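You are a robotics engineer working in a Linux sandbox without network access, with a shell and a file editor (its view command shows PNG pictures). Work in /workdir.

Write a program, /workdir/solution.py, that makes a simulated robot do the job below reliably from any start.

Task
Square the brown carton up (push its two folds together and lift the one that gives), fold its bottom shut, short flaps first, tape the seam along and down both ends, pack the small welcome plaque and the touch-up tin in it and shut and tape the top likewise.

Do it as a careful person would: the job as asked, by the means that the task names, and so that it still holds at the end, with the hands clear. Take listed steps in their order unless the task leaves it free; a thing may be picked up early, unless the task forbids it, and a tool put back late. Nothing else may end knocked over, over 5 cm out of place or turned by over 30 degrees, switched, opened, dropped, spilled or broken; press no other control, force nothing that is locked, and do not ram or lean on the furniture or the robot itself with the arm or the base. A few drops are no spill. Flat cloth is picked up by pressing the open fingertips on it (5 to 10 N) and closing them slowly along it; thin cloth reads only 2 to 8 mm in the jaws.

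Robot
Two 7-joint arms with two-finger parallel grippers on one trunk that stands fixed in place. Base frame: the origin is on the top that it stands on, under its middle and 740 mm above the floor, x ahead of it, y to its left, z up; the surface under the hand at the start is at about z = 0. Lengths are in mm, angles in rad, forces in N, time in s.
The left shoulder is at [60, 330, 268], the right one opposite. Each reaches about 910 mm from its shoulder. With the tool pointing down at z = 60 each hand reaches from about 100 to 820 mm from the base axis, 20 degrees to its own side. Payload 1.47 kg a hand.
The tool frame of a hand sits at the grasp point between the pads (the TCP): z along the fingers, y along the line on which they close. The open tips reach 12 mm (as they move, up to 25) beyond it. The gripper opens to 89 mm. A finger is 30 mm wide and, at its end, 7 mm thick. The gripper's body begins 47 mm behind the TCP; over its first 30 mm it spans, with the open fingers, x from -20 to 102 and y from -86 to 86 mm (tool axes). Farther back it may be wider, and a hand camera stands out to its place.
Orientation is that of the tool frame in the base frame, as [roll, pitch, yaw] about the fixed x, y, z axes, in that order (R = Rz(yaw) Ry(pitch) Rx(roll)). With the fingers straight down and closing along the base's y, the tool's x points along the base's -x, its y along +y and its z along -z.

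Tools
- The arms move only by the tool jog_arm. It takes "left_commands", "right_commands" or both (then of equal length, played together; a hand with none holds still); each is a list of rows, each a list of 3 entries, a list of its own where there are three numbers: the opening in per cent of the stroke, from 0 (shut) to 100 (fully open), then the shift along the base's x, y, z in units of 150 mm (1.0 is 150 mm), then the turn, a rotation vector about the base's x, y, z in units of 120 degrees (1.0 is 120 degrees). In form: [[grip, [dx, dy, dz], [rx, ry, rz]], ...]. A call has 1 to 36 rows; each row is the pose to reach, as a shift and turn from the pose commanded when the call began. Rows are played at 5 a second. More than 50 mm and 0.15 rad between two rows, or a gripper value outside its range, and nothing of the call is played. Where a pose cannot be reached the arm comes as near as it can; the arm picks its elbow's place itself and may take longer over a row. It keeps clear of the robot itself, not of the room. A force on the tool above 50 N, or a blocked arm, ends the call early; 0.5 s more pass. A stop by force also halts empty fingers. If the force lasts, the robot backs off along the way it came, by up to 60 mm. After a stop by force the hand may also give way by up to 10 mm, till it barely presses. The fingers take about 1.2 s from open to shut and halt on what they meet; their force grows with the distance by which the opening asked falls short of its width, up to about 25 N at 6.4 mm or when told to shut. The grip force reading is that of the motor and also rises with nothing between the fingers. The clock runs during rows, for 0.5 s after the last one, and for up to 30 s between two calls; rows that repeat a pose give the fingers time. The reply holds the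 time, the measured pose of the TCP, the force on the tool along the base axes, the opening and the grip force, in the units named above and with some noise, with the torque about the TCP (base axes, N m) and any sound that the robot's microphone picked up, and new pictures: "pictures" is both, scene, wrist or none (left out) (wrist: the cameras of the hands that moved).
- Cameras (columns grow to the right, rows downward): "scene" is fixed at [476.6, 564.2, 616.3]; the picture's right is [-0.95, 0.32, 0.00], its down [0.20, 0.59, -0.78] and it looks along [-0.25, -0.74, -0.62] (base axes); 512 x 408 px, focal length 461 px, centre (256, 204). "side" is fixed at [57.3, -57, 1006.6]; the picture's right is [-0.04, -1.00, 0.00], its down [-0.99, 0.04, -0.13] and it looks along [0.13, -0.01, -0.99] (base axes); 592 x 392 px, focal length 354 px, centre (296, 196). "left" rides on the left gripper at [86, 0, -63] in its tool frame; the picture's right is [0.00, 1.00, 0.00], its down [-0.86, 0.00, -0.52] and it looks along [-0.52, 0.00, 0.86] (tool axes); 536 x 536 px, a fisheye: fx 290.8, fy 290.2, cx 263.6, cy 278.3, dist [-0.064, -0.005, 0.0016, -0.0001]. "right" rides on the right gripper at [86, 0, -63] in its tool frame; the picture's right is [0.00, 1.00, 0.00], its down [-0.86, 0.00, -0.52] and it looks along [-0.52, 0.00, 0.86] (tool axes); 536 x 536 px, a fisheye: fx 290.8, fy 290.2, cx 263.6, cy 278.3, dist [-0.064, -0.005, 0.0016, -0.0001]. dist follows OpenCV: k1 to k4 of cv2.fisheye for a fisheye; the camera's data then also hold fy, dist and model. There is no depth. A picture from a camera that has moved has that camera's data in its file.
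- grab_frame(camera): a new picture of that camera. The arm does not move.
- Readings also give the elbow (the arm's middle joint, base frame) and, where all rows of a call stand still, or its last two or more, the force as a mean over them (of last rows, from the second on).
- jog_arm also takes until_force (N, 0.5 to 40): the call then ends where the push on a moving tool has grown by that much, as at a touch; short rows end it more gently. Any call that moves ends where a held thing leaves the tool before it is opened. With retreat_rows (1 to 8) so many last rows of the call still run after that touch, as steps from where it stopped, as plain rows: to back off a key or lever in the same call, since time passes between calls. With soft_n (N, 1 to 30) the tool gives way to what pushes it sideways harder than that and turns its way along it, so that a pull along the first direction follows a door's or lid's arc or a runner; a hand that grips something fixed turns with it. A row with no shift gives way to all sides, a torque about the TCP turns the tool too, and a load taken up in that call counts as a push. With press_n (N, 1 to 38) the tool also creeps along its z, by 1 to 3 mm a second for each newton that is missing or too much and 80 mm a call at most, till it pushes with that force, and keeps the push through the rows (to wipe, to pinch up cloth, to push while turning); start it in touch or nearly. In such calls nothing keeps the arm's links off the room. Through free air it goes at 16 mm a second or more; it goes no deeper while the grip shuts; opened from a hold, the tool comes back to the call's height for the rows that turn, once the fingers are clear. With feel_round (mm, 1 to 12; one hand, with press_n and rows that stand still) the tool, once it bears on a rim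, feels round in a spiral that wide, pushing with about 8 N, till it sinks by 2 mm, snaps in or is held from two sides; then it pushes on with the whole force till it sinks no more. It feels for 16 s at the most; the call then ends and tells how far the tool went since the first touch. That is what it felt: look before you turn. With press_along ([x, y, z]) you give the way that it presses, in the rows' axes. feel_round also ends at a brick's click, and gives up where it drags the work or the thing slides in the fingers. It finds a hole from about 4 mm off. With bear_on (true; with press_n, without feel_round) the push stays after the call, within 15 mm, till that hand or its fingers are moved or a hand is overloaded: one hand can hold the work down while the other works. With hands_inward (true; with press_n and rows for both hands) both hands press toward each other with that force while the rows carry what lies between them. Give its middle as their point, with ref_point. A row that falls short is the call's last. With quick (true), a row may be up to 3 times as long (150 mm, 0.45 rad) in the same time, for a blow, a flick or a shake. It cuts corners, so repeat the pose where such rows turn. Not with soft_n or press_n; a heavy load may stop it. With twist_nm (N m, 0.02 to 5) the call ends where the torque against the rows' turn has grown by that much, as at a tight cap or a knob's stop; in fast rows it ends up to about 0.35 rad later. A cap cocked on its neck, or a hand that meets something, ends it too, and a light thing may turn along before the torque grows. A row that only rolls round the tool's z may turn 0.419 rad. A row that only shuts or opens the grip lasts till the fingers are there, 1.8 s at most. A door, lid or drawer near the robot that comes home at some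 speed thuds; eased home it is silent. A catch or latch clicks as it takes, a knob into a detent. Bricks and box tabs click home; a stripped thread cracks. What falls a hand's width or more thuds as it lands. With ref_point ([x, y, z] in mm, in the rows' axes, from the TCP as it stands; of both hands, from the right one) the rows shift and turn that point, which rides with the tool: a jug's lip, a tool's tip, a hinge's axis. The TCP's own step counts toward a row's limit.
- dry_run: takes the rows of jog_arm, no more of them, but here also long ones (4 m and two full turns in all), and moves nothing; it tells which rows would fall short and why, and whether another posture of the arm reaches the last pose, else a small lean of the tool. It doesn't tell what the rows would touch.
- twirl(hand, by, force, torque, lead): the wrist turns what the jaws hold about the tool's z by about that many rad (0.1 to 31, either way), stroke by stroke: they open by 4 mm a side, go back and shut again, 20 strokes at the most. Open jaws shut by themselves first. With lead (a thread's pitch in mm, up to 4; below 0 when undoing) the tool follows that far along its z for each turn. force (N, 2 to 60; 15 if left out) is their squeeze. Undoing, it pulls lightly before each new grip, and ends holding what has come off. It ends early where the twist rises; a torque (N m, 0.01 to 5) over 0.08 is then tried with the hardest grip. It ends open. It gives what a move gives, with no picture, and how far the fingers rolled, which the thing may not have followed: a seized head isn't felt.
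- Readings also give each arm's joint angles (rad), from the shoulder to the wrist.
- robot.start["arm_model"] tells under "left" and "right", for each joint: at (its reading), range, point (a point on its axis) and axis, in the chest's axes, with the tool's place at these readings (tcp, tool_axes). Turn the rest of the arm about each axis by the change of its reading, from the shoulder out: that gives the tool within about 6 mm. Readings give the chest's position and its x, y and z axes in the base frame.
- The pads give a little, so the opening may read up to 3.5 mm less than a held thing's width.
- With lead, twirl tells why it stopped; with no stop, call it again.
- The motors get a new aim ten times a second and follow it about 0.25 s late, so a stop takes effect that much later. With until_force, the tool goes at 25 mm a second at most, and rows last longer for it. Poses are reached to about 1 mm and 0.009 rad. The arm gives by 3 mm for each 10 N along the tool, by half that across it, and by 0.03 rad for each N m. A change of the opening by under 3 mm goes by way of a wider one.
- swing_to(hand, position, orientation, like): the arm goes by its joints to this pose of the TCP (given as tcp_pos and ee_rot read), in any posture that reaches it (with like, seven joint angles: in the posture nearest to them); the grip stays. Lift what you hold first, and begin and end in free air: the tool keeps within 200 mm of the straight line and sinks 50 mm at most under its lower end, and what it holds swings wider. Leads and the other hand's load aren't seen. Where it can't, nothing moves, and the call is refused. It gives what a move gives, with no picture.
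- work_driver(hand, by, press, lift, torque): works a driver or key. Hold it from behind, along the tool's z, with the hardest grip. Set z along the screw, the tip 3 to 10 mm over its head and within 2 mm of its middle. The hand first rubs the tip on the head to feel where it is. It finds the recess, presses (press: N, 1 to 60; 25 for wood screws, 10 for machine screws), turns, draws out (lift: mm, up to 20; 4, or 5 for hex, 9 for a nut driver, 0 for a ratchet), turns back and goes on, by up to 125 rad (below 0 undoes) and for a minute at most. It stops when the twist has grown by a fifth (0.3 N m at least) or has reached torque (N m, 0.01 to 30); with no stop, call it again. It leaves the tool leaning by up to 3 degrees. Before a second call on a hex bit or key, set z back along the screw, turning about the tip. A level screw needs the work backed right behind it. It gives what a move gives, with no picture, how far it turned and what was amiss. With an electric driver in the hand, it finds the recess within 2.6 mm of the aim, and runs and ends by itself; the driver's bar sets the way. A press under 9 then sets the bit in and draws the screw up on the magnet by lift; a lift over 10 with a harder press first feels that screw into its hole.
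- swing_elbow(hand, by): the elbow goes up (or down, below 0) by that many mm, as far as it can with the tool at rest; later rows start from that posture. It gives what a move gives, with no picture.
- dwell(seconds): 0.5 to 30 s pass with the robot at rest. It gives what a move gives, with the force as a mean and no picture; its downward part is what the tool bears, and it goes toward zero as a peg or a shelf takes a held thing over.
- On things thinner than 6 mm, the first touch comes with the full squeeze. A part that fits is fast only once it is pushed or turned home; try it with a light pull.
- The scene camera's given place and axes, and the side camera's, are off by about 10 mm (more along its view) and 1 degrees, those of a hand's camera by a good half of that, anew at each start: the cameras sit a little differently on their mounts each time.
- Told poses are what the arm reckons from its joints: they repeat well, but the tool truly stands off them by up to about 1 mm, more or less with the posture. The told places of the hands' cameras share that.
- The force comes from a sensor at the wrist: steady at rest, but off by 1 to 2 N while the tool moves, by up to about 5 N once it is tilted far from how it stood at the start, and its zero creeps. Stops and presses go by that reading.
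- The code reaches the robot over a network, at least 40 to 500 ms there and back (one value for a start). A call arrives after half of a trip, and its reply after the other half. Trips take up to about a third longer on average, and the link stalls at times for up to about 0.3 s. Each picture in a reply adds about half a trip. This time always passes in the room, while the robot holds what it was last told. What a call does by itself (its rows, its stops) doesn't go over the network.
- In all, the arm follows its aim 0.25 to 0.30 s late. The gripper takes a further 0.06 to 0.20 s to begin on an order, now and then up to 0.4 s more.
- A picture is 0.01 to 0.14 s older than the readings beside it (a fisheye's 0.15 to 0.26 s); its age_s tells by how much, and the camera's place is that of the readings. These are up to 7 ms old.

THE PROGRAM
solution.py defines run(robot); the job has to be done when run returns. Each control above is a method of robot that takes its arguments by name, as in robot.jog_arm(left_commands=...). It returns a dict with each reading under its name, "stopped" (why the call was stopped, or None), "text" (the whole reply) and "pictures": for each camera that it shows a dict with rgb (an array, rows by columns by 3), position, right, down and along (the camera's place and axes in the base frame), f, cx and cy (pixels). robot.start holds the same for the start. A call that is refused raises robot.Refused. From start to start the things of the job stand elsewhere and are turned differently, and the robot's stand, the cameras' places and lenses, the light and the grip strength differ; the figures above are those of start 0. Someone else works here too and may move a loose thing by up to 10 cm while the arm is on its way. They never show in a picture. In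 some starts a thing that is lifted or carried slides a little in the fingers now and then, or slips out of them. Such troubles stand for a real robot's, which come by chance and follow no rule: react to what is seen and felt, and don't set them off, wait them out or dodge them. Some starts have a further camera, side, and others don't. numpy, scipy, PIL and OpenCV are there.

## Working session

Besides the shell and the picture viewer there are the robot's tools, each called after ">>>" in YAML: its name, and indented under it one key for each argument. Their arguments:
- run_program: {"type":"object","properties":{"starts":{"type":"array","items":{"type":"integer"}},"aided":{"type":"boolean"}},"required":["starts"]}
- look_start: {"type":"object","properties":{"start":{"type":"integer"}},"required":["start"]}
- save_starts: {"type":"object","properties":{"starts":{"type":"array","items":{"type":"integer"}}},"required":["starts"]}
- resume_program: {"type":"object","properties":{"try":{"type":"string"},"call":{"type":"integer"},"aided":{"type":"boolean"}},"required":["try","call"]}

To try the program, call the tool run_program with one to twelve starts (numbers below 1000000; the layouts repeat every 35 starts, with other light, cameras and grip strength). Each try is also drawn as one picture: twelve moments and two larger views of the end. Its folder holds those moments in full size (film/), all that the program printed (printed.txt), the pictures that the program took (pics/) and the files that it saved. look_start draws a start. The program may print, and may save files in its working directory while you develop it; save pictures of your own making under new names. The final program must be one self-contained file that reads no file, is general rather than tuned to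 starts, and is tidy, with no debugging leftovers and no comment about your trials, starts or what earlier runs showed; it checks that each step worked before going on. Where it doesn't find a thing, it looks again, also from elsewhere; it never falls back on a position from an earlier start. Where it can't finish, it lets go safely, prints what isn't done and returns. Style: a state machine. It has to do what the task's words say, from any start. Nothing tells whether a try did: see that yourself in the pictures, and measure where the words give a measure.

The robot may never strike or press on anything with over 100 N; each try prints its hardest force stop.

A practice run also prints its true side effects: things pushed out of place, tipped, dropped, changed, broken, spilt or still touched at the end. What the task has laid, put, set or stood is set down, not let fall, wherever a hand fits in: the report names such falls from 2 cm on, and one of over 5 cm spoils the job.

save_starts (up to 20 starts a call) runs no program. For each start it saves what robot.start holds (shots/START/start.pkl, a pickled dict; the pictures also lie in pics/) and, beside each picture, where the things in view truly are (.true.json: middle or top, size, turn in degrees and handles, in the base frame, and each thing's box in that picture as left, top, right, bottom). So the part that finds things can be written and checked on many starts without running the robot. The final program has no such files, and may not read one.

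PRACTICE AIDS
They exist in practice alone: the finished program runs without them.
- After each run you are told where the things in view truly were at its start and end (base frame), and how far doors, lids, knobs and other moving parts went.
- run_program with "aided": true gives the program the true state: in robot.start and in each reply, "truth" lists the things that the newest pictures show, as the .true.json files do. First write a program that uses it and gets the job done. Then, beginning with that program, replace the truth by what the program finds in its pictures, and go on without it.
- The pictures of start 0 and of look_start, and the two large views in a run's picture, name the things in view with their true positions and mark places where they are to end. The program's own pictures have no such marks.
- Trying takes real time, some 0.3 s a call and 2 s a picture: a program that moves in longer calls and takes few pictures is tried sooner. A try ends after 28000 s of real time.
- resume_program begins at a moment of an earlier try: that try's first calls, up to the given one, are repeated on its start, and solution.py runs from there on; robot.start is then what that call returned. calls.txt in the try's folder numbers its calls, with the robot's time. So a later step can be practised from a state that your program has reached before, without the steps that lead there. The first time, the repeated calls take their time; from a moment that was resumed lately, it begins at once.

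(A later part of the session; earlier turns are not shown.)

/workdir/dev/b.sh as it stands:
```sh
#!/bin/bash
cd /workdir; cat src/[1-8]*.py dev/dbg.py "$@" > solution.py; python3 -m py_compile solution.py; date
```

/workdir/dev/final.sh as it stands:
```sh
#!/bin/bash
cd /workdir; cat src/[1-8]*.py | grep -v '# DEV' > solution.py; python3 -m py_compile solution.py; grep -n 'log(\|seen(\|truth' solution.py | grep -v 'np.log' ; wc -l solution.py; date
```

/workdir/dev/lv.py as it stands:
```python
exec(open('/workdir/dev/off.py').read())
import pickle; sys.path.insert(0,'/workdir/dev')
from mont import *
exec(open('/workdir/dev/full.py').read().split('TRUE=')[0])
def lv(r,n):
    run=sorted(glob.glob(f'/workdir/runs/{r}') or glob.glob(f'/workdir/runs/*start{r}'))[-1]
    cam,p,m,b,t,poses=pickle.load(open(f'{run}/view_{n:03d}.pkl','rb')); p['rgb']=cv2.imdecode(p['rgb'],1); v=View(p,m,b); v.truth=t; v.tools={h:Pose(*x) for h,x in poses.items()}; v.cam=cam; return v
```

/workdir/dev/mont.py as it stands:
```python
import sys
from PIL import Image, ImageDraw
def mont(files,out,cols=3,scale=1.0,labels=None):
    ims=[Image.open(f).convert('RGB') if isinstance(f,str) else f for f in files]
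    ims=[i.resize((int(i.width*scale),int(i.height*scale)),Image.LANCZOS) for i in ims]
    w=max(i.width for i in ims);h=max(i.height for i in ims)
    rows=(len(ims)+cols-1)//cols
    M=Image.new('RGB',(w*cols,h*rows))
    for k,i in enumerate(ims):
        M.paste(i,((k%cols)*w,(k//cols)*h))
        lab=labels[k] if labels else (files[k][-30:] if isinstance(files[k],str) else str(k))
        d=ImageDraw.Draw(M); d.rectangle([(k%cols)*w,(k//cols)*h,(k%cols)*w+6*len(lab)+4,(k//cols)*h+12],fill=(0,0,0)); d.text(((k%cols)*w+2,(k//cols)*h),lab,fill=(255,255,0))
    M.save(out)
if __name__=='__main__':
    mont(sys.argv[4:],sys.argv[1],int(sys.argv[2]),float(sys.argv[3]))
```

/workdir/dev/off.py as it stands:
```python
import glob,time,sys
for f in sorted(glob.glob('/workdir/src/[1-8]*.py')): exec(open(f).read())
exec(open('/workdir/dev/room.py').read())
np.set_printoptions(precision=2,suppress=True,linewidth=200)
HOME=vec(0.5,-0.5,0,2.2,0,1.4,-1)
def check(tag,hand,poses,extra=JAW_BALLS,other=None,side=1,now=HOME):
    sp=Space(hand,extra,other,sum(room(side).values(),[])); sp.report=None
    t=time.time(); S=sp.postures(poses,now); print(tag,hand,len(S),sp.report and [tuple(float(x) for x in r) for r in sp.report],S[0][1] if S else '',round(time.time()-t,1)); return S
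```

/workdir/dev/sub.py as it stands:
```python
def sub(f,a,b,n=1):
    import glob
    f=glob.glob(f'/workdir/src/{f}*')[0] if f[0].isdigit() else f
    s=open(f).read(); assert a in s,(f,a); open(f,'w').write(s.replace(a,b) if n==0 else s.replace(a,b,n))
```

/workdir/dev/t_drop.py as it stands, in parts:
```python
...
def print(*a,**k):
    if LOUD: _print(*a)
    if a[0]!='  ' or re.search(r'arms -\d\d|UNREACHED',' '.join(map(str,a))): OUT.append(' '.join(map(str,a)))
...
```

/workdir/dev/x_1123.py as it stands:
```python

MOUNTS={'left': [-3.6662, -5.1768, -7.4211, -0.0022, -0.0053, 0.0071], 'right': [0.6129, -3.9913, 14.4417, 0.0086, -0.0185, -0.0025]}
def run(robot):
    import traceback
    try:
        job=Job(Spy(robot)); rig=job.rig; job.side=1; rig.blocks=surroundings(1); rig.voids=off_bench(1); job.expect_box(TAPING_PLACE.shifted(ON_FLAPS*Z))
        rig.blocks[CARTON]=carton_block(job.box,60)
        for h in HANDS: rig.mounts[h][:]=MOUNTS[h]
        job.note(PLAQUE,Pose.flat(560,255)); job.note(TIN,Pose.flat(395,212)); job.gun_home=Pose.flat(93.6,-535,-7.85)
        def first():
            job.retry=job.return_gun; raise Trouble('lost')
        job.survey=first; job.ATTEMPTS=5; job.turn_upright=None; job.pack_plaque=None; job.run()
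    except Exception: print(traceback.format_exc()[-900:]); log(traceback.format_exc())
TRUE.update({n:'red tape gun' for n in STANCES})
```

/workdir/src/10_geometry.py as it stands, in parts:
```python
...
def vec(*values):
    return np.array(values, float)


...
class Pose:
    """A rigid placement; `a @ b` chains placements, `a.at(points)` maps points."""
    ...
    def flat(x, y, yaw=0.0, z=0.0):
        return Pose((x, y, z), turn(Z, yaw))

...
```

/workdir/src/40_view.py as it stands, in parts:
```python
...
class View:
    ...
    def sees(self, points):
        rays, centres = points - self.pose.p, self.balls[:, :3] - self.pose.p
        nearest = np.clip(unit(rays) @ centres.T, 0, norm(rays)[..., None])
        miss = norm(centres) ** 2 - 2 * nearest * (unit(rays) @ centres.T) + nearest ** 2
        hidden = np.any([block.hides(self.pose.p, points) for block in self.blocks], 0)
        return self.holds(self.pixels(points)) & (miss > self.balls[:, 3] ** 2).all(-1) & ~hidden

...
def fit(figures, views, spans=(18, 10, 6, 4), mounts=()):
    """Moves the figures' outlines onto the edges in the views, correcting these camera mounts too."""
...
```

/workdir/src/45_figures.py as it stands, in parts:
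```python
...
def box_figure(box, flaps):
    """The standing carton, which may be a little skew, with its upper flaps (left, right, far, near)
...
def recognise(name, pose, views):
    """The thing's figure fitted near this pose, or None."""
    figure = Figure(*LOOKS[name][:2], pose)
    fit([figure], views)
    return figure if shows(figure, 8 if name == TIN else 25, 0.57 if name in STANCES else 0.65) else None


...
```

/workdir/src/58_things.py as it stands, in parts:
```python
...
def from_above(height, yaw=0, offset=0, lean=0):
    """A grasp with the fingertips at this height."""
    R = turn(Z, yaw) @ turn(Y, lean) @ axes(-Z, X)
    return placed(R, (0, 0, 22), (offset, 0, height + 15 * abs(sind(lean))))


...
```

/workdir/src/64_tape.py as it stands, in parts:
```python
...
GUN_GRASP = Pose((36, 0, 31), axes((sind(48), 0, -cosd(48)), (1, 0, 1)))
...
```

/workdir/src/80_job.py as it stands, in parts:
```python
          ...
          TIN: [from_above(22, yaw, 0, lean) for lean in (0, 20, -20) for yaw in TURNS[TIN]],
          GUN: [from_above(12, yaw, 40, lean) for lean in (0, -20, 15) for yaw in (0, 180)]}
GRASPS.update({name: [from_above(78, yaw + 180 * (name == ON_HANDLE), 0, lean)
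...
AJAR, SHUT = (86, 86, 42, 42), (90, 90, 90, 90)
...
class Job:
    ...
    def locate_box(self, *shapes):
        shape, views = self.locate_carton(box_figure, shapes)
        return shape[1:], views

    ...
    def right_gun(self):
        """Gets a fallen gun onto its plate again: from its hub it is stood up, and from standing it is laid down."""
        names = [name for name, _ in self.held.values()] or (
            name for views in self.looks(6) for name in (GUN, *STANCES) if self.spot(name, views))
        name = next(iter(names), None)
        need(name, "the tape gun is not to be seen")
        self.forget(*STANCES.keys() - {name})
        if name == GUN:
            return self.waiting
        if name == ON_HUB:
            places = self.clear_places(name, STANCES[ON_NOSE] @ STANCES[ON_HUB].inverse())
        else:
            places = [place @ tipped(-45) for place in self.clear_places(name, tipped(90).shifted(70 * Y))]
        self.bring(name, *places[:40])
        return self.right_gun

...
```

```bash
cd /workdir && grep -v "grab_frame" runs/084_start1123/log.txt | sed 's/##.*//' | cut -c1-130 | awk '($1>=27 && $1<=31) || ($1>=36 && $1<=43) || ($1>=46 && $1<=60) || ($1>=73 && $1<=90)'; ls runs/084_start1123 | grep see_; cd runs/084_start1123; python3 - <<'E'
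import cv2,glob,numpy as np
fs=sorted(glob.glob('see_*.jpg'))[3:]
ims=[]
for f in fs:
    im=cv2.imread(f)
    for k in range(im.shape[1]//536):
        a=cv2.resize(im[:,k*536:(k+1)*536],(380,380)); cv2.putText(a,f,(4,18),0,.6,(0,255,255),2); ims.append(a)
while len(ims)%4: ims.append(ims[0]*0)
cv2.imwrite('/tmp/b.png',np.vstack([np.hstack(ims[k:k+4]) for k in range(0,len(ims),4)]))
E
```

```text
27 jog_a 590.7 R[206,-306,291] F[0.3,-0.2,-4.8] w55   
28 swing 600.8 R[315,-322,462] F[0.0,-0.8,-4.8] w55   
29 swing 602.5 R[310,-480,400] F[0.0,-0.5,-4.6] w55   
30 swing 604.0 R[216,-488,252] F[-0.1,-0.7,-4.4] w55   
31 jog_a 605.0 R[216,-488,223] F[-0.3,-1.9,-1.1] w55   
36 jog_a 618.1 L[330,200,330] F[0.3,0.3,-0.2] w77   
37 swing 620.0 R[284,-547,386] F[0.4,0.5,-0.9] w77   
38 swing 623.0 L[233,-240,234] F[0.9,0.3,-0.4] w77   
39 swing 624.6 L[208,-375,300] F[0.4,0.6,0.4] w77   
40 swing 625.6 L[209,-392,204] F[0.6,0.9,-0.6] w77   
41 dwell 626.7 L[209,-392,204] F[0.3,0.6,-0.1] w77 R[284,-547,386] F[0.5,0.4,-0.6] w77   
43 jog_a 628.7 L[216,-392,170] F[0.7,0.8,-0.1] w77   
46 jog_a 636.6 L[216,-392,204] F[0.3,1.0,-4.6] w54   
47 swing 637.5 R[284,-547,386] F[0.7,0.5,-0.4] w77   
48 swing 642.0 L[262,-337,264] F[0.6,1.0,-4.3] w54   
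49 swing 643.4 L[299,-164,435] F[-0.3,0.5,-3.7] w54   
50 swing 645.3 L[290,8,360] F[-0.1,0.1,-5.4] w54   
51 swing 646.7 L[305,157,343] F[0.2,0.6,-5.8] w54   
52 swing 648.3 L[283,308,191] F[0.1,0.5,-5.7] w54   
53 jog_a 649.3 L[284,307,161] F[0.2,0.2,-5.8] w54   
54 jog_a 654.0 L[284,307,89] F[0.1,0.1,-4.8] w54   !! stopped in row 19 (left hand): touch 
55 jog_a 655.2 L[284,307,88] F[0.3,0.1,-3.0] w71   
56 jog_a 656.9 L[311,238,154] F[0.1,0.4,-1.6] w71   
57 swing 658.8 L[259,150,400] F[0.4,0.9,-0.4] w71   
58 swing 662.4 R[271,-324,370] F[0.3,0.1,-0.5] w77   
59 swing 665.3 R[259,-150,400] F[0.0,-0.6,-0.4] w77   
60 dwell 666.3 L[260,150,400] F[0.3,0.9,-0.1] w71 R[260,-150,400] F[-0.0,-0.5,-0.2] w77   
73 jog_a 687.5 R[330,-200,330] F[0.3,0.3,-0.2] w48   
74 swing 689.7 L[284,546,386] F[1.1,0.2,-0.4] w71   
75 swing 692.6 R[233,236,203] F[0.3,0.2,-0.2] w48   
76 swing 694.4 R[232,236,134] F[0.2,0.5,-0.6] w48   
77 dwell 695.5 L[285,545,386] F[0.9,0.2,-0.5] w71 R[232,236,134] F[0.2,0.3,-0.5] w48   
79 jog_a 696.8 R[232,237,99] F[0.0,0.4,-0.3] w48   
80 jog_a 700.0 R[232,237,34] F[0.3,0.4,-0.1] w48   
81 jog_a 702.0 R[232,237,34] F[0.4,0.1,-0.1] w22   
82 jog_a 704.0 R[232,237,134] F[0.1,0.3,-4.5] w22   
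83 swing 705.6 L[284,546,386] F[0.9,0.5,-0.6] w71   
84 swing 713.2 R[208,110,384] F[0.5,-0.3,-5.0] w22   
85 swing 715.4 R[340,-266,255] F[0.3,0.4,-4.3] w22   
86 swing 717.0 R[310,-532,229] F[0.1,0.6,-4.4] w22   
87 swing 719.5 R[307,-566,267] F[0.3,0.4,-4.4] w22   
88 swing 720.7 R[278,-516,180] F[0.2,0.4,-4.2] w22   
89 swing 723.1 R[100,-560,136] F[-0.4,0.7,-1.3] w22   
90 jog_a 724.1 R[100,-559,104] F[-0.5,0.4,-1.3] w22   
see_017_tape.jpg
see_021_tape.jpg
see_042_tape.jpg
see_072_tape.jpg
see_078_tape.jpg
see_099_box.jpg
```

View /tmp/b.png

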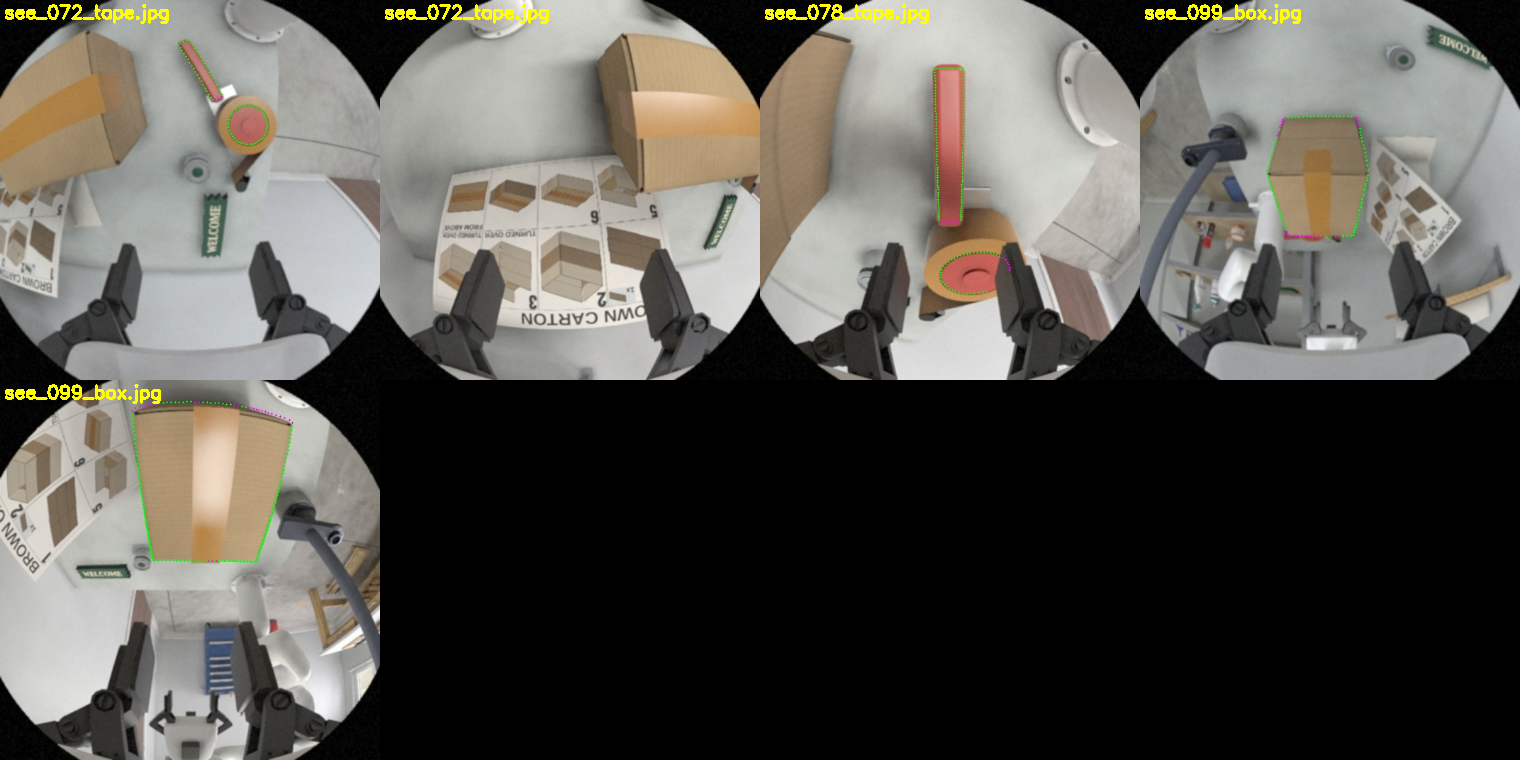

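```bash
cd /workdir && export OMP_NUM_THREADS=1; grep -v "grab_frame" runs/084_start1123/log.txt | cut -c1-170 | awk '($1>=73 && $1<=76) || ($1>=82 && $1<=86) || ($1>=93 && $1<=97)'; cat > /tmp/t.py <<'E'
exec(open('/workdir/dev/lv.py').read())
ns=sorted(int(f[-7:-4]) for f in glob.glob('/workdir/runs/084_start1123/view_*.pkl'))
for n in ns[6:]:
    v=lv('084_start1123',n); o=[]
    f=recognise(TIN,Pose.flat(395,200),[v]) if v.sees(vec(395,200,46)) else None; 
    b=box_figure(Pose.flat(207,-39,-2,137),SHUT)
    try: fit([b],[v],(30,18,10,6,4))
    except Exception: pass
    print(n,v.cam,f and f.values[:2],b.values[:3],round(b.match,2),b.seen)
E
python3 /tmp/t.py
```

```text
73 jog_a 687.5 R[330,-200,330] F[0.3,0.3,-0.2] w48   ## [0.771, -0.632, -0.229, 2.292, -0.134, 1.473, -2.541] [-0.06, 0.04, 0.0]
74 swing 689.7 L[284,546,386] F[1.1,0.2,-0.4] w71   ## [0.623, -0.686, -0.787, 1.906, -0.541, 1.988, -2.016] [0.0, 0.18, -0.04]
75 swing 692.6 R[233,236,203] F[0.3,0.2,-0.2] w48   ## [1.307, 0.431, -0.04, 1.543, 0.016, 1.168, -2.365] [-0.04, 0.05, 0.0]
76 swing 694.4 R[232,236,134] F[0.2,0.5,-0.6] w48   ## [1.293, 0.496, -0.019, 1.646, 0.009, 0.998, -2.358] [-0.09, 0.03, -0.01]
82 jog_a 704.0 R[232,237,134] F[0.1,0.3,-4.5] w22   ## [1.244, 0.504, 0.038, 1.63, -0.019, 1.016, -2.34] [-0.29, 0.27, -0.02]
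83 swing 705.6 L[284,546,386] F[0.9,0.5,-0.6] w71   ## [0.623, -0.686, -0.787, 1.906, -0.541, 1.988, -2.016] [-0.06, 0.18, -0.03]
84 swing 713.2 R[208,110,384] F[0.5,-0.3,-5.0] w22   ## [1.379, -0.063, -0.4, 1.756, 0.545, 1.515, -2.1] [-0.06, 0.31, -0.01]
85 swing 715.4 R[340,-266,255] F[0.3,0.4,-4.3] w22   ## [0.274, -0.726, -0.031, 2.592, -0.042, 1.208, -0.887] [0.24, 0.01, -0.01]
86 swing 717.0 R[310,-532,229] F[0.1,0.6,-4.4] w22   ## [0.253, -0.93, -0.78, 2.592, -0.658, 1.216, -0.712] [0.15, -0.16, -0.01]
93 jog_a 731.5 R[100,-559,135] F[0.2,0.3,-0.1] w43   ## [-0.365, -1.326, -0.984, 2.868, -0.944, 1.484, 2.412] [-0.06, 0.04, -0.01]
94 swing 736.9 L[260,150,400] F[0.3,0.9,-0.4] w71   ## [0.518, -0.862, -0.052, 2.316, 0.304, 1.506, 2.058] [-0.09, 0.05, -0.02]
95 swing 739.2 R[276,-457,267] F[-0.3,0.1,-0.3] w43   ## [0.166, -1.089, -0.593, 2.611, -0.368, 1.415, 2.267] [-0.02, -0.04, -0.02]
96 swing 740.8 R[259,-151,400] F[-0.2,-0.6,-0.3] w43   ## [0.745, -0.89, -0.166, 2.327, 0.175, 1.466, 2.201] [0.1, -0.02, -0.01]
97 dwell 741.9 L[260,150,400] F[0.4,1.1,-0.3] w71 R[259,-151,400] F[-0.1,-0.5,-0.2] w43   ## [0.518, -0.862, -0.054, 2.316, 0.302, 1.506, 2.056] [0.747, -0.89, -0.169, 2.
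21 right None [206.37 -34.27  -0.5 ] 0.9 102
42 left None [203.85 -18.7    8.85] 0.48 29
61 left [393.87 213.22] [221.45 -28.57  -8.97] 0.27 172
62 right None [227.1  -17.33 -10.65] 0.21 195
66 left [392.99 212.5 ] [212.58 -38.4  -10.34] 0.21 151
67 right None [249.79 -16.59   9.39] 0.87 186
71 left [393.95 213.28] [246.66 -24.46   5.06] 0.42 125
72 right [395.26 211.18] [187.79 -27.11   9.66] 0.73 117
78 right None [250.17 -18.43   8.06] 0.95 139
98 left [399.59 183.52] [ 234.5  -115.04   -0.92] 0.86 138
99 right None [ 234.1  -110.2    -0.89] 0.95 252
```

```bash
cd /workdir && export OMP_NUM_THREADS=1 && python3 - <<'E'
exec(open('dev/sub.py').read())
sub('80','''        names = [name for name, _ in self.held.values()] or (
''','''        if self.box and not self.held:
            with contextlib.suppress(Trouble):
                self.locate_box(SHUT, AJAR)
        names = [name for name, _ in self.held.values()] or (
''')
sub('80','GUN: [from_above(12, yaw, 40, lean) for lean in (0, -20, 15) for yaw in (0, 180)]}','GUN: [GUN_GRASP] + [from_above(12, yaw, 40, lean) for lean in (0, -20, 15) for yaw in (0, 180)]}')
E
grep -n "GUN_GRASP\|taper" src/80_job.py; sed -i 's/ job.turn_upright=None;//; s/ job.pack_plaque=None;//; s/ job.ATTEMPTS=5;//' dev/x_1123.py; tail -5 dev/x_1123.py
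```

```text
42:          GUN: [GUN_GRASP] + [from_above(12, yaw, 40, lean) for lean in (0, -20, 15) for yaw in (0, 180)]}
80:        self.side = self.box = self.doubted = self.gun_home = self.taper = None
123:                self.taper.back_off()
129:        return hand in self.held and self.held[hand][1] is GUN_GRASP and self.taper
249:            self.taper = Taper(rig) if grasp is GUN_GRASP else None
260:        grasp = self.taper.grasp if self.taping(hand) else grasp
475:        self.fetch(RIGHT, GUN, [GUN_GRASP])
476:        self.taper.tack(self.box)
485:        self.fetch(RIGHT, GUN, [GUN_GRASP])
486:        self.taper.strip(self.box)
        def first():
            job.retry=job.return_gun; raise Trouble('lost')
        job.survey=first; job.run()
    except Exception: print(traceback.format_exc()[-900:]); log(traceback.format_exc())
TRUE.update({n:'red tape gun' for n in STANCES})
```

```bash
cd /workdir && export OMP_NUM_THREADS=1 && python3 - <<'E'
exec(open('dev/sub.py').read())
sub('80','GUN: [GUN_GRASP] + [from_above(12,','GUN: [from_above(12,')
E
dev/b.sh dev/full.py dev/x_1123.py
```

```text
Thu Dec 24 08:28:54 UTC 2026
```

>>> resume_program:
  try: "081_start1123"
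  call: 269
  aided: false

```text
start 1123: the program ran to its end; ended at 1176 s after 328 calls; force stops 0; side effects: none; picture: runs/085_start1123/film.png
truly, at the start (base frame, mm): brown carton middle [192.0, -76.0, 2.0], turned -106.0 degrees; small welcome plaque middle [308.0, 171.0, 10.0], turned -125.0 degrees; brown carton inside top [150.0, -64.0, 89.0], turned -106.0 degrees; touch-up tin middle [22.0, 124.0, 23.0], turned 66.0 degrees; carton leaflet middle [484.0, -251.0, 133.0], turned -84.0 degrees; brown carton left top flap middle [288.0, -68.0, 9.0], turned to 0.0 degrees (shut 90.0, open 0.0); brown carton front top flap middle [282.0, -103.0, 2.0], turned to 0.0 degrees (shut 90.0, open 0.0); brown carton left wall middle [202.0, -43.0, 9.0], turned to 2.0 degrees (shut 90.0, open 0.0); brown carton back top flap middle [235.0, -266.0, 12.0], turned to 0.0 degrees (shut 90.0, open 0.0); brown carton back wall middle [144.0, -239.0, 12.0], turned to 178.0 degrees (shut 90.0, open 0.0); brown carton left bottom flap middle [116.0, -17.0, 9.0], turned to 0.0 degrees (shut 90.0, open 0.0); brown carton front bottom flap middle [102.0, -50.0, 2.0], turned to 0.0 degrees (shut 90.0, open 0.0)
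truly, at the end (base frame, mm): brown carton middle [292.0, -41.0, 52.0], turned -92.0 degrees; small welcome plaque middle [151.0, -27.0, 17.0], turned 87.0 degrees; touch-up tin middle [210.0, -45.0, 27.0], turned 108.0 degrees; brown carton right top flap middle [202.0, -116.0, 99.0], turned to 89.9 degrees (shut 90.0, open 0.0); brown carton front top flap middle [248.0, -39.0, 103.0], turned to 89.9 degrees (shut 90.0, open 0.0); brown carton left top flap middle [208.0, 42.0, 99.0], turned to 89.9 degrees (shut 90.0, open 0.0); brown carton back top flap middle [161.0, -35.0, 103.0], turned to 90.2 degrees (shut 90.0, open 0.0); brown carton right wall middle [200.0, -159.0, 52.0], turned to 90.0 degrees (shut 90.0, open 0.0); brown carton left wall middle [210.0, 85.0, 52.0], turned to 90.0 degrees (shut 90.0, open 0.0); brown carton back wall middle [118.0, -33.0, 52.0], turned to 90.0 degrees (shut 90.0, open 0.0); carton leaflet middle [484.0, -251.0, 133.0], turned -84.0 degrees; brown carton right bottom flap middle [202.0, -116.0, 5.0], turned to 89.8 degrees (shut 90.0, open 0.0); brown carton left bottom flap middle [208.0, 42.0, 5.0], turned to 89.8 degrees (shut 90.0, open 0.0); brown carton front bottom flap middle [248.0, -39.0, 2.0], turned to 90.0 degrees (shut 90.0, open 0.0); brown carton back bottom flap middle [161.0, -35.0, 2.0], turned to 90.0 degrees (shut 90.0, open 0.0)
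truly, parts that move: brown carton left top flap turns from 90 (shut) to 0 (open) degrees: 0 at the start, 0 to 134.8 on the way, 89.9 at the end; brown carton front top flap turns from 90 (shut) to 0 (open) degrees: 0 at the start, 0 to 90.3 on the way, 89.9 at the end; brown carton left wall turns from 90 (shut) to 0 (open) degrees: 2 at the start, 2 to 90.1 on the way, 90 at the end; brown carton back top flap turns from 90 (shut) to 0 (open) degrees: 0 at the start, 0 to 90.3 on the way, 90.2 at the end; brown carton back wall turns from 90 (shut) to 0 (open) degrees: 178 at the start, 89.9 to 178 on the way, 90 at the end; brown carton left bottom flap turns from 90 (shut) to 0 (open) degrees: 0 at the start, 0 to 89.9 on the way, 89.8 at the end; brown carton front bottom flap turns from 90 (shut) to 0 (open) degrees: 0 at the start, 0 to 90.1 on the way, 90 at the end; brown carton back bottom flap turns from 90 (shut) to 0 (open) degrees: 89.9 at the start, 89.8 to 90 on the way, 90 at the end
first (bottom): lost
right_gun (bottom): the tape gun on its handle cannot be moved
The carton is packed and taped.
```

```bash
cd /workdir && grep "^STATE\|^TROUBLE\|^SEE box\|^SEE tin\|^SEE tape gun.* match" runs/085_start1123/log.txt | cut -c1-110 | head -40
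```

```text
STATE first
TROUBLE lost
STATE right_gun
SEE box [206. -39.  -2.  -1.  90.  90.  90.  89.] match 0.83/366 2 
SEE tape gun on its handle [ 129. -243.  -41.] match 0.72/239 6 
SEE tape gun on its handle [ 131. -242.  -41.] match 0.93/139 1 
TROUBLE the tape gun on its handle cannot be moved
STATE right_gun
SEE tape gun on its handle [ 216. -400.  -88.] match 0.84/147 1 
STATE right_gun
SEE box [209. -39.  -1.   0.  90.  90.  89.  90.] match 0.83/374 2 
SEE tape gun [191. 215.  30.] match 0.98/261 6 
STATE return_gun
SEE tape gun [191. 215.  30.] match 0.93/176 1 
STATE inspect_tape
SEE box [209. -39.  -1.  -0.  90.  90.  90.  90.] match 0.85/374 2 
STATE turn_upright
SEE box [209. -39.  -1.  -0.  90.  90.  90.  90.] match 0.88/373 2 
SEE box [246.  -1.  -0.   1.  90.  90.  90.  90.] match 0.90/396 2 
STATE pack_plaque
SEE box [246.  -0.  -0.  -0.   2.   0.   1.   2.] match 0.93/255 2 
STATE make_room
STATE make_room
STATE pack_tin
SEE box [245.  -0.  -0.  -0.   2.   1.   1.   2.] match 0.94/254 2 
SEE tin [394. 212.  -0.] match 1.00/24 1 
STATE fold_short
SEE box [246.   0.  -0.  -0.   2.  -0.   1.   1.] match 0.94/255 2 
STATE fold_long
SEE box [245.  -1.  -0.  -0.  84.  84.   1.   2.] match 0.92/278 2 
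STATE tack
SEE box [246.  -1.   0.   0.  86.  86.  42.  42.] match 0.94/342 2 
SEE box [204. -36.  -2.  -0.  86.  86.  42.  42.] match 0.95/353 2 
SEE tape gun [  60. -565.    8.] match 0.97/166 1 
STATE tape
SEE box [205. -36.  -2.   1.  90.  90.  91.  92.] match 0.98/161 1 
STATE return_gun
STATE inspect_tape
SEE box [205. -38.  -2.   0.  90.  90.  90.  90.] match 0.98/330 2 
```

```bash
cd /workdir && dev/final.sh && cp solution.py backup/solution_086.py && cp -r src backup/src_086 && awk 'length>120' solution.py | wc -l; python3 -m pyflakes solution.py 2>&1 | head
```

```text
2116 solution.py
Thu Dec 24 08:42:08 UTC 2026
0
python3.13: No module named pyflakes
```

>>> run_program:
  starts: [1146,1147,1148,1149,1150,1151,1152,1153,1154,1155,1156,1171]
  aided: false

```text
start 1146: the program ran to its end; ended at 1063 s after 487 calls; force stops 0; side effects: none; picture: runs/086_start1146/film.png
truly, at the start (base frame, mm): brown carton middle [162.0, -36.0, 2.0], turned -107.0 degrees; small welcome plaque middle [323.0, 339.0, 10.0], turned 109.0 degrees; brown carton inside top [119.0, -23.0, 89.0], turned -107.0 degrees; touch-up tin middle [169.0, 210.0, 23.0], turned 101.0 degrees; carton leaflet middle [552.0, -96.0, 133.0], turned -73.0 degrees; brown carton left top flap middle [258.0, -29.0, 9.0], turned to 0.0 degrees (shut 90.0, open 0.0); brown carton front top flap middle [251.0, -63.0, 2.0], turned to 0.0 degrees (shut 90.0, open 0.0); brown carton left wall middle [172.0, -2.0, 9.0], turned to 2.0 degrees (shut 90.0, open 0.0); brown carton back top flap middle [201.0, -226.0, 12.0], turned to 0.0 degrees (shut 90.0, open 0.0); brown carton left bottom flap middle [86.0, 24.0, 9.0], turned to 0.0 degrees (shut 90.0, open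 0.0); brown carton front bottom flap middle [72.0, -8.0, 2.0], turned to 0.0 degrees (shut 90.0, open 0.0)
truly, at the end (base frame, mm): brown carton middle [293.0, -40.0, 52.0], turned -92.0 degrees; small welcome plaque middle [152.0, -28.0, 17.0], turned 86.0 degrees; brown carton inside top [206.0, -37.0, 8.0], turned -92.0 degrees; touch-up tin middle [210.0, -46.0, 27.0], turned 144.0 degrees; brown carton right top flap middle [203.0, -116.0, 99.0], turned to 89.9 degrees (shut 90.0, open 0.0); brown carton front top flap middle [250.0, -39.0, 103.0], turned to 89.8 degrees (shut 90.0, open 0.0); brown carton left top flap middle [209.0, 41.0, 99.0], turned to 89.9 degrees (shut 90.0, open 0.0); brown carton back top flap middle [162.0, -36.0, 103.0], turned to 90.2 degrees (shut 90.0, open 0.0); brown carton right wall middle [201.0, -159.0, 52.0], turned to 89.9 degrees (shut 90.0, open 0.0); brown carton left wall middle [210.0, 85.0, 52.0], turned to 89.9 degrees (shut 90.0, open 0.0); brown carton back wall middle [119.0, -34.0, 52.0], turned to 90.1 degrees (shut 90.0, open 0.0); brown carton left bottom flap middle [209.0, 41.0, 5.0], turned to 89.8 degrees (shut 90.0, open 0.0); brown carton front bottom flap middle [250.0, -39.0, 2.0], turned to 90.0 degrees (shut 90.0, open 0.0); brown carton back bottom flap middle [162.0, -36.0, 2.0], turned to 90.0 degrees (shut 90.0, open 0.0); carton leaflet middle [552.0, -96.0, 133.0], turned -73.0 degrees
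truly, parts that move: brown carton left top flap turns from 90 (shut) to 0 (open) degrees: 0 at the start, 0 to 135.7 on the way, 89.9 at the end; brown carton front top flap turns from 90 (shut) to 0 (open) degrees: 0 at the start, 0 to 90.3 on the way, 89.8 at the end; brown carton left wall turns from 90 (shut) to 0 (open) degrees: 2 at the start, 2 to 109 on the way, 89.9 at the end; brown carton back top flap turns from 90 (shut) to 0 (open) degrees: 0 at the start, 0 to 90.3 on the way, 90.2 at the end; brown carton left bottom flap turns from 90 (shut) to 0 (open) degrees: 0 at the start, 0 to 145.7 on the way, 89.8 at the end; brown carton front bottom flap turns from 90 (shut) to 0 (open) degrees: 0 at the start, -0.9 to 90.3 on the way, 90 at the end; brown carton back wall turns from 90 (shut) to 0 (open) degrees: 178 at the start, 71 to 178 on the way, 90.1 at the end; brown carton back bottom flap turns from 90 (shut) to 0 (open) degrees: 0 at the start, -2 to 90.3 on the way, 90 at the end
The carton is packed and taped.

start 1147: the program ran to its end; ended at 1271 s after 643 calls; force stops 0; side effects: none; picture: runs/086_start1147/film.png
truly, at the start (base frame, mm): brown carton middle [154.0, 76.0, 2.0], turned 83.0 degrees; small welcome plaque middle [20.0, -111.0, 10.0], turned 7.0 degrees; brown carton inside top [198.0, 71.0, 89.0], turned 83.0 degrees; touch-up tin middle [173.0, -157.0, 23.0], turned 7.0 degrees; brown carton back bottom flap middle [268.0, 233.0, 12.0], turned to 0.0 degrees (shut 90.0, open 0.0); brown carton front bottom flap middle [247.0, 64.0, 2.0], turned to 0.0 degrees (shut 90.0, open 0.0); brown carton left bottom flap middle [239.0, 30.0, 9.0], turned to 0.0 degrees (shut 90.0, open 0.0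); brown carton back wall middle [175.0, 245.0, 12.0], turned to 178.0 degrees (shut 90.0, open 0.0); brown carton left wall middle [150.0, 41.0, 9.0], turned to 2.0 degrees (shut 90.0, open 0.0); brown carton back top flap middle [82.0, 256.0, 12.0], turned to 0.0 degrees (shut 90.0, open 0.0)
truly, at the end (base frame, mm): brown carton middle [118.0, -33.0, 52.0], turned 88.0 degrees; small welcome plaque middle [151.0, -23.0, 17.0], turned 86.0 degrees; brown carton inside top [205.0, -36.0, 8.0], turned 88.0 degrees; touch-up tin middle [209.0, -46.0, 27.0], turned 5.0 degrees; brown carton left top flap middle [202.0, -115.0, 99.0], turned to 90.0 degrees (shut 90.0, open 0.0); brown carton back top flap middle [249.0, -38.0, 103.0], turned to 90.0 degrees (shut 90.0, open 0.0); brown carton right top flap middle [208.0, 42.0, 99.0], turned to 90.0 degrees (shut 90.0, open 0.0); brown carton front top flap middle [162.0, -34.0, 103.0], turned to 90.3 degrees (shut 90.0, open 0.0); brown carton left wall middle [201.0, -158.0, 52.0], turned to 90.1 degrees (shut 90.0, open 0.0); brown carton right wall middle [210.0, 86.0, 52.0], turned to 90.1 degrees (shut 90.0, open 0.0); brown carton back wall middle [292.0, -40.0, 52.0], turned to 89.9 degrees (shut 90.0, open 0.0); brown carton left bottom flap middle [202.0, -115.0, 5.0], turned to 89.8 degrees (shut 90.0, open 0.0); brown carton back bottom flap middle [249.0, -38.0, 2.0], turned to 90.0 degrees (shut 90.0, open 0.0); brown carton front bottom flap middle [162.0, -34.0, 2.0], turned to 90.0 degrees (shut 90.0, open 0.0)
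truly, parts that move: brown carton back bottom flap turns from 90 (shut) to 0 (open) degrees: 0 at the start, -0.7 to 90.3 on the way, 90 at the end; brown carton front bottom flap turns from 90 (shut) to 0 (open) degrees: 0 at the start, -0.5 to 90.3 on the way, 90 at the end; brown carton left bottom flap turns from 90 (shut) to 0 (open) degrees: 0 at the start, 0 to 147.6 on the way, 89.8 at the end; brown carton back wall turns from 90 (shut) to 0 (open) degrees: 178 at the start, 71 to 178 on the way, 89.9 at the end; brown carton left wall turns from 90 (shut) to 0 (open) degrees: 2 at the start, 2 to 109 on the way, 90.1 at the end; brown carton back top flap turns from 90 (shut) to 0 (open) degrees: 0 at the start, -0.5 to 90.3 on the way, 90 at the end; brown carton front top flap turns from 90 (shut) to 0 (open) degrees: 0 at the start, 0 to 90.3 on the way, 90.3 at the end; brown carton left top flap turns from 90 (shut) to 0 (open) degrees: 0 at the start, 0 to 135.6 on the way, 90 at the end
pack_plaque (top): the plaque has slipped out of the hand
The carton is packed and taped.

start 1148: the program ran to its end; ended at 1016 s after 546 calls; force stops 0; side effects: none; picture: runs/086_start1148/film.png
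truly, at the start (base frame, mm): brown carton middle [147.0, -72.0, 2.0], turned -80.0 degrees; small welcome plaque middle [320.0, 178.0, 10.0], turned 148.0 degrees; brown carton inside top [103.0, -80.0, 89.0], turned -80.0 degrees; touch-up tin middle [70.0, 218.0, 23.0], turned 166.0 degrees; carton leaflet middle [481.0, -139.0, 133.0], turned -80.0 degrees; brown carton back top flap middle [270.0, -223.0, 12.0], turned to 0.0 degrees (shut 90.0, open 0.0); brown carton front top flap middle [239.0, -55.0, 2.0], turned to 0.0 degrees (shut 90.0, open 0.0); brown carton right top flap middle [272.0, -258.0, 5.0], turned to -0.0 degrees (shut 90.0, open 0.0); brown carton left top flap middle [229.0, -22.0, 9.0], turned to 0.0 degrees (shut 90.0, open 0.0); brown carton back wall middle [177.0, -239.0, 12.0], turned to 178.0 degrees (shut 90.0, open 0.0); brown carton right wall middle [184.0, -274.0, 5.0], turned to 2.0 degrees (shut 90.0, open 0.0); brown carton left wall middle [140.0, -38.0, 9.0], turned to 2.0 degrees (shut 90.0, open 0.0); brown carton back bottom flap middle [85.0, -256.0, 12.0], turned to 0.0 degrees (shut 90.0, open 0.0)
truly, at the end (base frame, mm): brown carton middle [291.0, -41.0, 52.0], turned -92.0 degrees; small welcome plaque middle [153.0, -25.0, 17.0], turned 88.0 degrees; brown carton inside top [204.0, -37.0, 8.0], turned -92.0 degrees; touch-up tin middle [211.0, -44.0, 27.0], turned -105.0 degrees; brown carton right top flap middle [201.0, -116.0, 99.0], turned to 89.9 degrees (shut 90.0, open 0.0); brown carton front top flap middle [248.0, -39.0, 103.0], turned to 89.9 degrees (shut 90.0, open 0.0); brown carton left top flap middle [207.0, 42.0, 99.0], turned to 89.9 degrees (shut 90.0, open 0.0); brown carton back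 top flap middle [161.0, -35.0, 103.0], turned to 90.2 degrees (shut 90.0, open 0.0); brown carton right wall middle [200.0, -159.0, 52.0], turned to 90.0 degrees (shut 90.0, open 0.0); brown carton left wall middle [209.0, 85.0, 52.0], turned to 90.0 degrees (shut 90.0, open 0.0); carton leaflet middle [481.0, -139.0, 133.0], turned -80.0 degrees; brown carton back wall middle [118.0, -34.0, 52.0], turned to 90.0 degrees (shut 90.0, open 0.0); brown carton left bottom flap middle [207.0, 42.0, 5.0], turned to 89.8 degrees (shut 90.0, open 0.0); brown carton front bottom flap middle [248.0, -39.0, 2.0], turned to 90.0 degrees (shut 90.0, open 0.0); brown carton back bottom flap middle [161.0, -35.0, 2.0], turned to 90.0 degrees (shut 90.0, open 0.0)
truly, parts that move: brown carton back top flap turns from 90 (shut) to 0 (open) degrees: 0 at the start, 0 to 90.3 on the way, 90.2 at the end; brown carton front top flap turns from 90 (shut) to 0 (open) degrees: 0 at the start, -0.7 to 90.3 on the way, 89.9 at the end; brown carton right top flap turns from 90 (shut) to 0 (open) degrees: -0 at the start, -0 to 135 on the way, 89.9 at the end; brown carton left top flap turns from 90 (shut) to 0 (open) degrees: 0 at the start, 0 to 133.7 on the way, 89.9 at the end; brown carton back wall turns from 90 (shut) to 0 (open) degrees: 178 at the start, 71.4 to 178 on the way, 90 at the end; brown carton right wall turns from 90 (shut) to 0 (open) degrees: 2 at the start, 2 to 108.6 on the way, 90 at the end; brown carton left wall turns from 90 (shut) to 0 (open) degrees: 2 at the start, 2 to 108.6 on the way, 90 at the end; brown carton back bottom flap turns from 90 (shut) to 0 (open) degrees: 0 at the start, 0 to 90.3 on the way, 90 at the end
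tack (bottom): the flaps do not lie level under the hand
The carton is packed and taped.

start 1149: the program ran to its end; ended at 968 s after 479 calls; force stops 0; side effects: none; picture: runs/086_start1149/film.png
truly, at the start (base frame, mm): brown carton middle [137.0, -136.0, 2.0], turned -80.0 degrees; small welcome plaque middle [266.0, 213.0, 10.0], turned -73.0 degrees; brown carton inside top [93.0, -144.0, 89.0], turned -80.0 degrees; touch-up tin middle [142.0, 72.0, 23.0], turned 90.0 degrees; carton leaflet middle [524.0, -184.0, 133.0], turned -87.0 degrees; red tape gun middle [155.0, -577.0, 29.0], turned 8.0 degrees; brown carton left top flap middle [219.0, -85.0, 9.0], turned to 0.0 degrees (shut 90.0, open 0.0); brown carton front top flap middle [230.0, -119.0, 2.0], turned to 0.0 degrees (shut 90.0, open 0.0); brown carton left wall middle [131.0, -102.0, 9.0], turned to 2.0 degrees (shut 90.0, open 0.0); brown carton right wall middle [174.0, -338.0, 5.0], turned to 2.0 degrees (shut 90.0, open 0.0); brown carton back top flap middle [260.0, -286.0, 12.0], turned to 0.0 degrees (shut 90.0, open 0.0)
truly, at the end (base frame, mm): brown carton middle [291.0, -39.0, 52.0], turned -92.0 degrees; small welcome plaque middle [151.0, -29.0, 17.0], turned -91.0 degrees; brown carton inside top [205.0, -36.0, 8.0], turned -92.0 degrees; touch-up tin middle [209.0, -46.0, 27.0], turned 88.0 degrees; brown carton right top flap middle [202.0, -115.0, 99.0], turned to 89.9 degrees (shut 90.0, open 0.0); brown carton front top flap middle [248.0, -38.0, 103.0], turned to 89.9 degrees (shut 90.0, open 0.0); brown carton left top flap middle [207.0, 43.0, 99.0], turned to 89.9 degrees (shut 90.0, open 0.0); brown carton back top flap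 middle [161.0, -34.0, 103.0], turned to 90.2 degrees (shut 90.0, open 0.0); brown carton right wall middle [200.0, -158.0, 52.0], turned to 90.0 degrees (shut 90.0, open 0.0); brown carton left wall middle [209.0, 86.0, 52.0], turned to 90.0 degrees (shut 90.0, open 0.0); brown carton back wall middle [118.0, -33.0, 52.0], turned to 90.0 degrees (shut 90.0, open 0.0); carton leaflet middle [524.0, -184.0, 133.0], turned -87.0 degrees; brown carton left bottom flap middle [207.0, 43.0, 5.0], turned to 89.8 degrees (shut 90.0, open 0.0); brown carton front bottom flap middle [248.0, -38.0, 2.0], turned to 90.0 degrees (shut 90.0, open 0.0); brown carton back bottom flap middle [161.0, -34.0, 2.0], turned to 90.0 degrees (shut 90.0, open 0.0)
truly, parts that move: brown carton left top flap turns from 90 (shut) to 0 (open) degrees: 0 at the start, 0 to 135.1 on the way, 89.9 at the end; brown carton front top flap turns from 90 (shut) to 0 (open) degrees: 0 at the start, -0.1 to 90.3 on the way, 89.9 at the end; brown carton left wall turns from 90 (shut) to 0 (open) degrees: 2 at the start, 2 to 108.9 on the way, 90 at the end; brown carton right wall turns from 90 (shut) to 0 (open) degrees: 2 at the start, 2 to 90.2 on the way, 90 at the end; brown carton back top flap turns from 90 (shut) to 0 (open) degrees: 0 at the start, 0 to 90.3 on the way, 90.2 at the end; brown carton right top flap turns from 90 (shut) to 0 (open) degrees: -0 at the start, -0 to 135 on the way, 89.9 at the end; brown carton back wall turns from 90 (shut) to 0 (open) degrees: 178 at the start, 71.1 to 178 on the way, 90 at the end; brown carton left bottom flap turns from 90 (shut) to 0 (open) degrees: 0 at the start, 0 to 141.4 on the way, 89.8 at the end
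The carton is packed and taped.

start 1150: the program ran to its end; ended at 975 s after 512 calls; force stops 0; side effects: none; picture: runs/086_start1150/film.png
truly, at the start (base frame, mm): brown carton middle [210.0, -229.0, 2.0], turned -88.0 degrees; small welcome plaque middle [252.0, 171.0, 10.0], turned -17.0 degrees; brown carton inside top [165.0, -230.0, 89.0], turned -88.0 degrees; touch-up tin middle [85.0, 82.0, 23.0], turned 21.0 degrees; carton leaflet middle [535.0, -193.0, 133.0], turned -90.0 degrees; brown carton left top flap middle [299.0, -191.0, 9.0], turned to 0.0 degrees (shut 90.0, open 0.0); brown carton back top flap middle [308.0, -396.0, 12.0], turned to 0.0 degrees (shut 90.0, open 0.0); brown carton front top flap middle [304.0, -226.0, 2.0], turned to 0.0 degrees (shut 90.0, open 0.0); red tape gun middle [188.0, -590.0, 29.0], turned 2.0 degrees; brown carton back wall middle [215.0, -399.0, 12.0], turned to 178.0 degrees (shut 90.0, open 0.0); brown carton left wall middle [209.0, -194.0, 9.0], turned to 2.0 degrees (shut 90.0, open 0.0); brown carton back bottom flap middle [121.0, -401.0, 12.0], turned to 0.0 degrees (shut 90.0, open 0.0); brown carton left bottom flap middle [119.0, -196.0, 9.0], turned to 0.0 degrees (shut 90.0, open 0.0); brown carton front bottom flap middle [116.0, -231.0, 2.0], turned to 0.0 degrees (shut 90.0, open 0.0)
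truly, at the end (base frame, mm): brown carton middle [291.0, -40.0, 52.0], turned -92.0 degrees; small welcome plaque middle [151.0, -28.0, 17.0], turned -90.0 degrees; brown carton inside top [205.0, -37.0, 8.0], turned -92.0 degrees; touch-up tin middle [209.0, -46.0, 27.0], turned 25.0 degrees; brown carton right top flap middle [202.0, -115.0, 99.0], turned to 90.0 degrees (shut 90.0, open 0.0); brown carton front top flap middle [248.0, -38.0, 103.0], turned to 89.8 degrees (shut 90.0, open 0.0); brown carton left top flap middle [207.0, 42.0, 99.0], turned to 90.0 degrees (shut 90.0, open 0.0); brown carton back top flap middle [161.0, -35.0, 103.0], turned to 90.3 degrees (shut 90.0, open 0.0); brown carton right wall middle [201.0, -158.0, 52.0], turned to 90.1 degrees (shut 90.0, open 0.0); brown carton left wall middle [208.0, 85.0, 52.0], turned to 90.1 degrees (shut 90.0, open 0.0); brown carton back wall middle [118.0, -33.0, 52.0], turned to 89.9 degrees (shut 90.0, open 0.0); brown carton left bottom flap middle [207.0, 42.0, 5.0], turned to 89.8 degrees (shut 90.0, open 0.0); brown carton front bottom flap middle [248.0, -38.0, 2.0], turned to 90.0 degrees (shut 90.0, open 0.0); carton leaflet middle [535.0, -193.0, 133.0], turned -90.0 degrees; brown carton back bottom flap middle [161.0, -35.0, 2.0], turned to 90.0 degrees (shut 90.0, open 0.0)
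truly, parts that move: brown carton left top flap turns from 90 (shut) to 0 (open) degrees: 0 at the start, -0.1 to 134.9 on the way, 90 at the end; brown carton back top flap turns from 90 (shut) to 0 (open) degrees: 0 at the start, 0 to 90.3 on the way, 90.3 at the end; brown carton front top flap turns from 90 (shut) to 0 (open) degrees: 0 at the start, 0 to 90.3 on the way, 89.8 at the end; brown carton back wall turns from 90 (shut) to 0 (open) degrees: 178 at the start, 70.8 to 178 on the way, 89.9 at the end; brown carton left wall turns from 90 (shut) to 0 (open) degrees: 2 at the start, 2 to 109.2 on the way, 90.1 at the end; brown carton back bottom flap turns from 90 (shut) to 0 (open) degrees: 0 at the start, -2.2 to 90.3 on the way, 90 at the end; brown carton left bottom flap turns from 90 (shut) to 0 (open) degrees: 0 at the start, 0 to 146.8 on the way, 89.8 at the end; brown carton front bottom flap turns from 90 (shut) to 0 (open) degrees: 0 at the start, -1.5 to 90.3 on the way, 90 at the end
clear_bench (bottom): the left arm was stopped on its way
clear_bench (bottom): the left arm was stopped on its way
The carton is packed and taped.

start 1151: the program ran to its end; ended at 1105 s after 505 calls; force stops 0; side effects: none; picture: runs/086_start1151/film.png
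truly, at the start (base frame, mm): brown carton middle [180.0, -55.0, 2.0], turned -59.0 degrees; small welcome plaque middle [260.0, 265.0, 10.0], turned -72.0 degrees; brown carton inside top [141.0, -77.0, 89.0], turned -59.0 degrees; touch-up tin middle [162.0, 187.0, 23.0], turned 89.0 degrees; carton leaflet middle [579.0, -23.0, 133.0], turned -79.0 degrees; brown carton back top flap middle [347.0, -153.0, 12.0], turned to 0.0 degrees (shut 90.0, open 0.0); brown carton front top flap middle [261.0, -7.0, 2.0], turned to 0.0 degrees (shut 90.0, open 0.0); brown carton left top flap middle [239.0, 21.0, 9.0], turned to 0.0 degrees (shut 90.0, open 0.0); brown carton back wall middle [266.0, -201.0, 12.0], turned to 178.0 degrees (shut 90.0, open 0.0); brown carton left wall middle [162.0, -24.0, 9.0], turned to 2.0 degrees (shut 90.0, open 0.0); brown carton back bottom flap middle [185.0, -249.0, 12.0], turned to 0.0 degrees (shut 90.0, open 0.0); brown carton front bottom flap middle [99.0, -102.0, 2.0], turned to 0.0 degrees (shut 90.0, open 0.0); brown carton left bottom flap middle [84.0, -70.0, 9.0], turned to 0.0 degrees (shut 90.0, open 0.0)
truly, at the end (base frame, mm): brown carton middle [291.0, -40.0, 52.0], turned -92.0 degrees; small welcome plaque middle [150.0, -23.0, 17.0], turned -93.0 degrees; brown carton inside top [205.0, -36.0, 8.0], turned -92.0 degrees; touch-up tin middle [208.0, -47.0, 27.0], turned 132.0 degrees; brown carton right top flap middle [201.0, -115.0, 99.0], turned to 90.0 degrees (shut 90.0, open 0.0); brown carton front top flap middle [248.0, -38.0, 103.0], turned to 89.9 degrees (shut 90.0, open 0.0); brown carton left top flap middle [208.0, 43.0, 99.0], turned to 90.0 degrees (shut 90.0, open 0.0); brown carton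 back top flap middle [161.0, -34.0, 103.0], turned to 90.3 degrees (shut 90.0, open 0.0); brown carton right wall middle [199.0, -158.0, 52.0], turned to 90.1 degrees (shut 90.0, open 0.0); brown carton left wall middle [210.0, 86.0, 52.0], turned to 90.1 degrees (shut 90.0, open 0.0); brown carton back wall middle [118.0, -32.0, 52.0], turned to 89.9 degrees (shut 90.0, open 0.0); brown carton left bottom flap middle [208.0, 43.0, 5.0], turned to 89.7 degrees (shut 90.0, open 0.0); brown carton front bottom flap middle [248.0, -38.0, 2.0], turned to 90.0 degrees (shut 90.0, open 0.0); brown carton back bottom flap middle [161.0, -34.0, 2.0], turned to 90.0 degrees (shut 90.0, open 0.0)
truly, parts that move: brown carton back top flap turns from 90 (shut) to 0 (open) degrees: 0 at the start, 0 to 90.3 on the way, 90.3 at the end; brown carton front top flap turns from 90 (shut) to 0 (open) degrees: 0 at the start, -0.2 to 90.3 on the way, 89.9 at the end; brown carton left top flap turns from 90 (shut) to 0 (open) degrees: 0 at the start, 0 to 136.1 on the way, 90 at the end; brown carton back wall turns from 90 (shut) to 0 (open) degrees: 178 at the start, 70.9 to 178 on the way, 89.9 at the end; brown carton left wall turns from 90 (shut) to 0 (open) degrees: 2 at the start, 2 to 109.1 on the way, 90.1 at the end; brown carton back bottom flap turns from 90 (shut) to 0 (open) degrees: 0 at the start, -1.9 to 90.3 on the way, 90 at the end; brown carton front bottom flap turns from 90 (shut) to 0 (open) degrees: 0 at the start, -1.5 to 90.3 on the way, 90 at the end; brown carton left bottom flap turns from 90 (shut) to 0 (open) degrees: 0 at the start, 0 to 142.4 on the way, 89.7 at the end
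clear_bench (bottom): the fingers do not get round the plaque
The carton is packed and taped.

start 1152: the program ran to its end; ended at 1007 s after 485 calls; force stops 0; side effects: none; picture: runs/086_start1152/film.png
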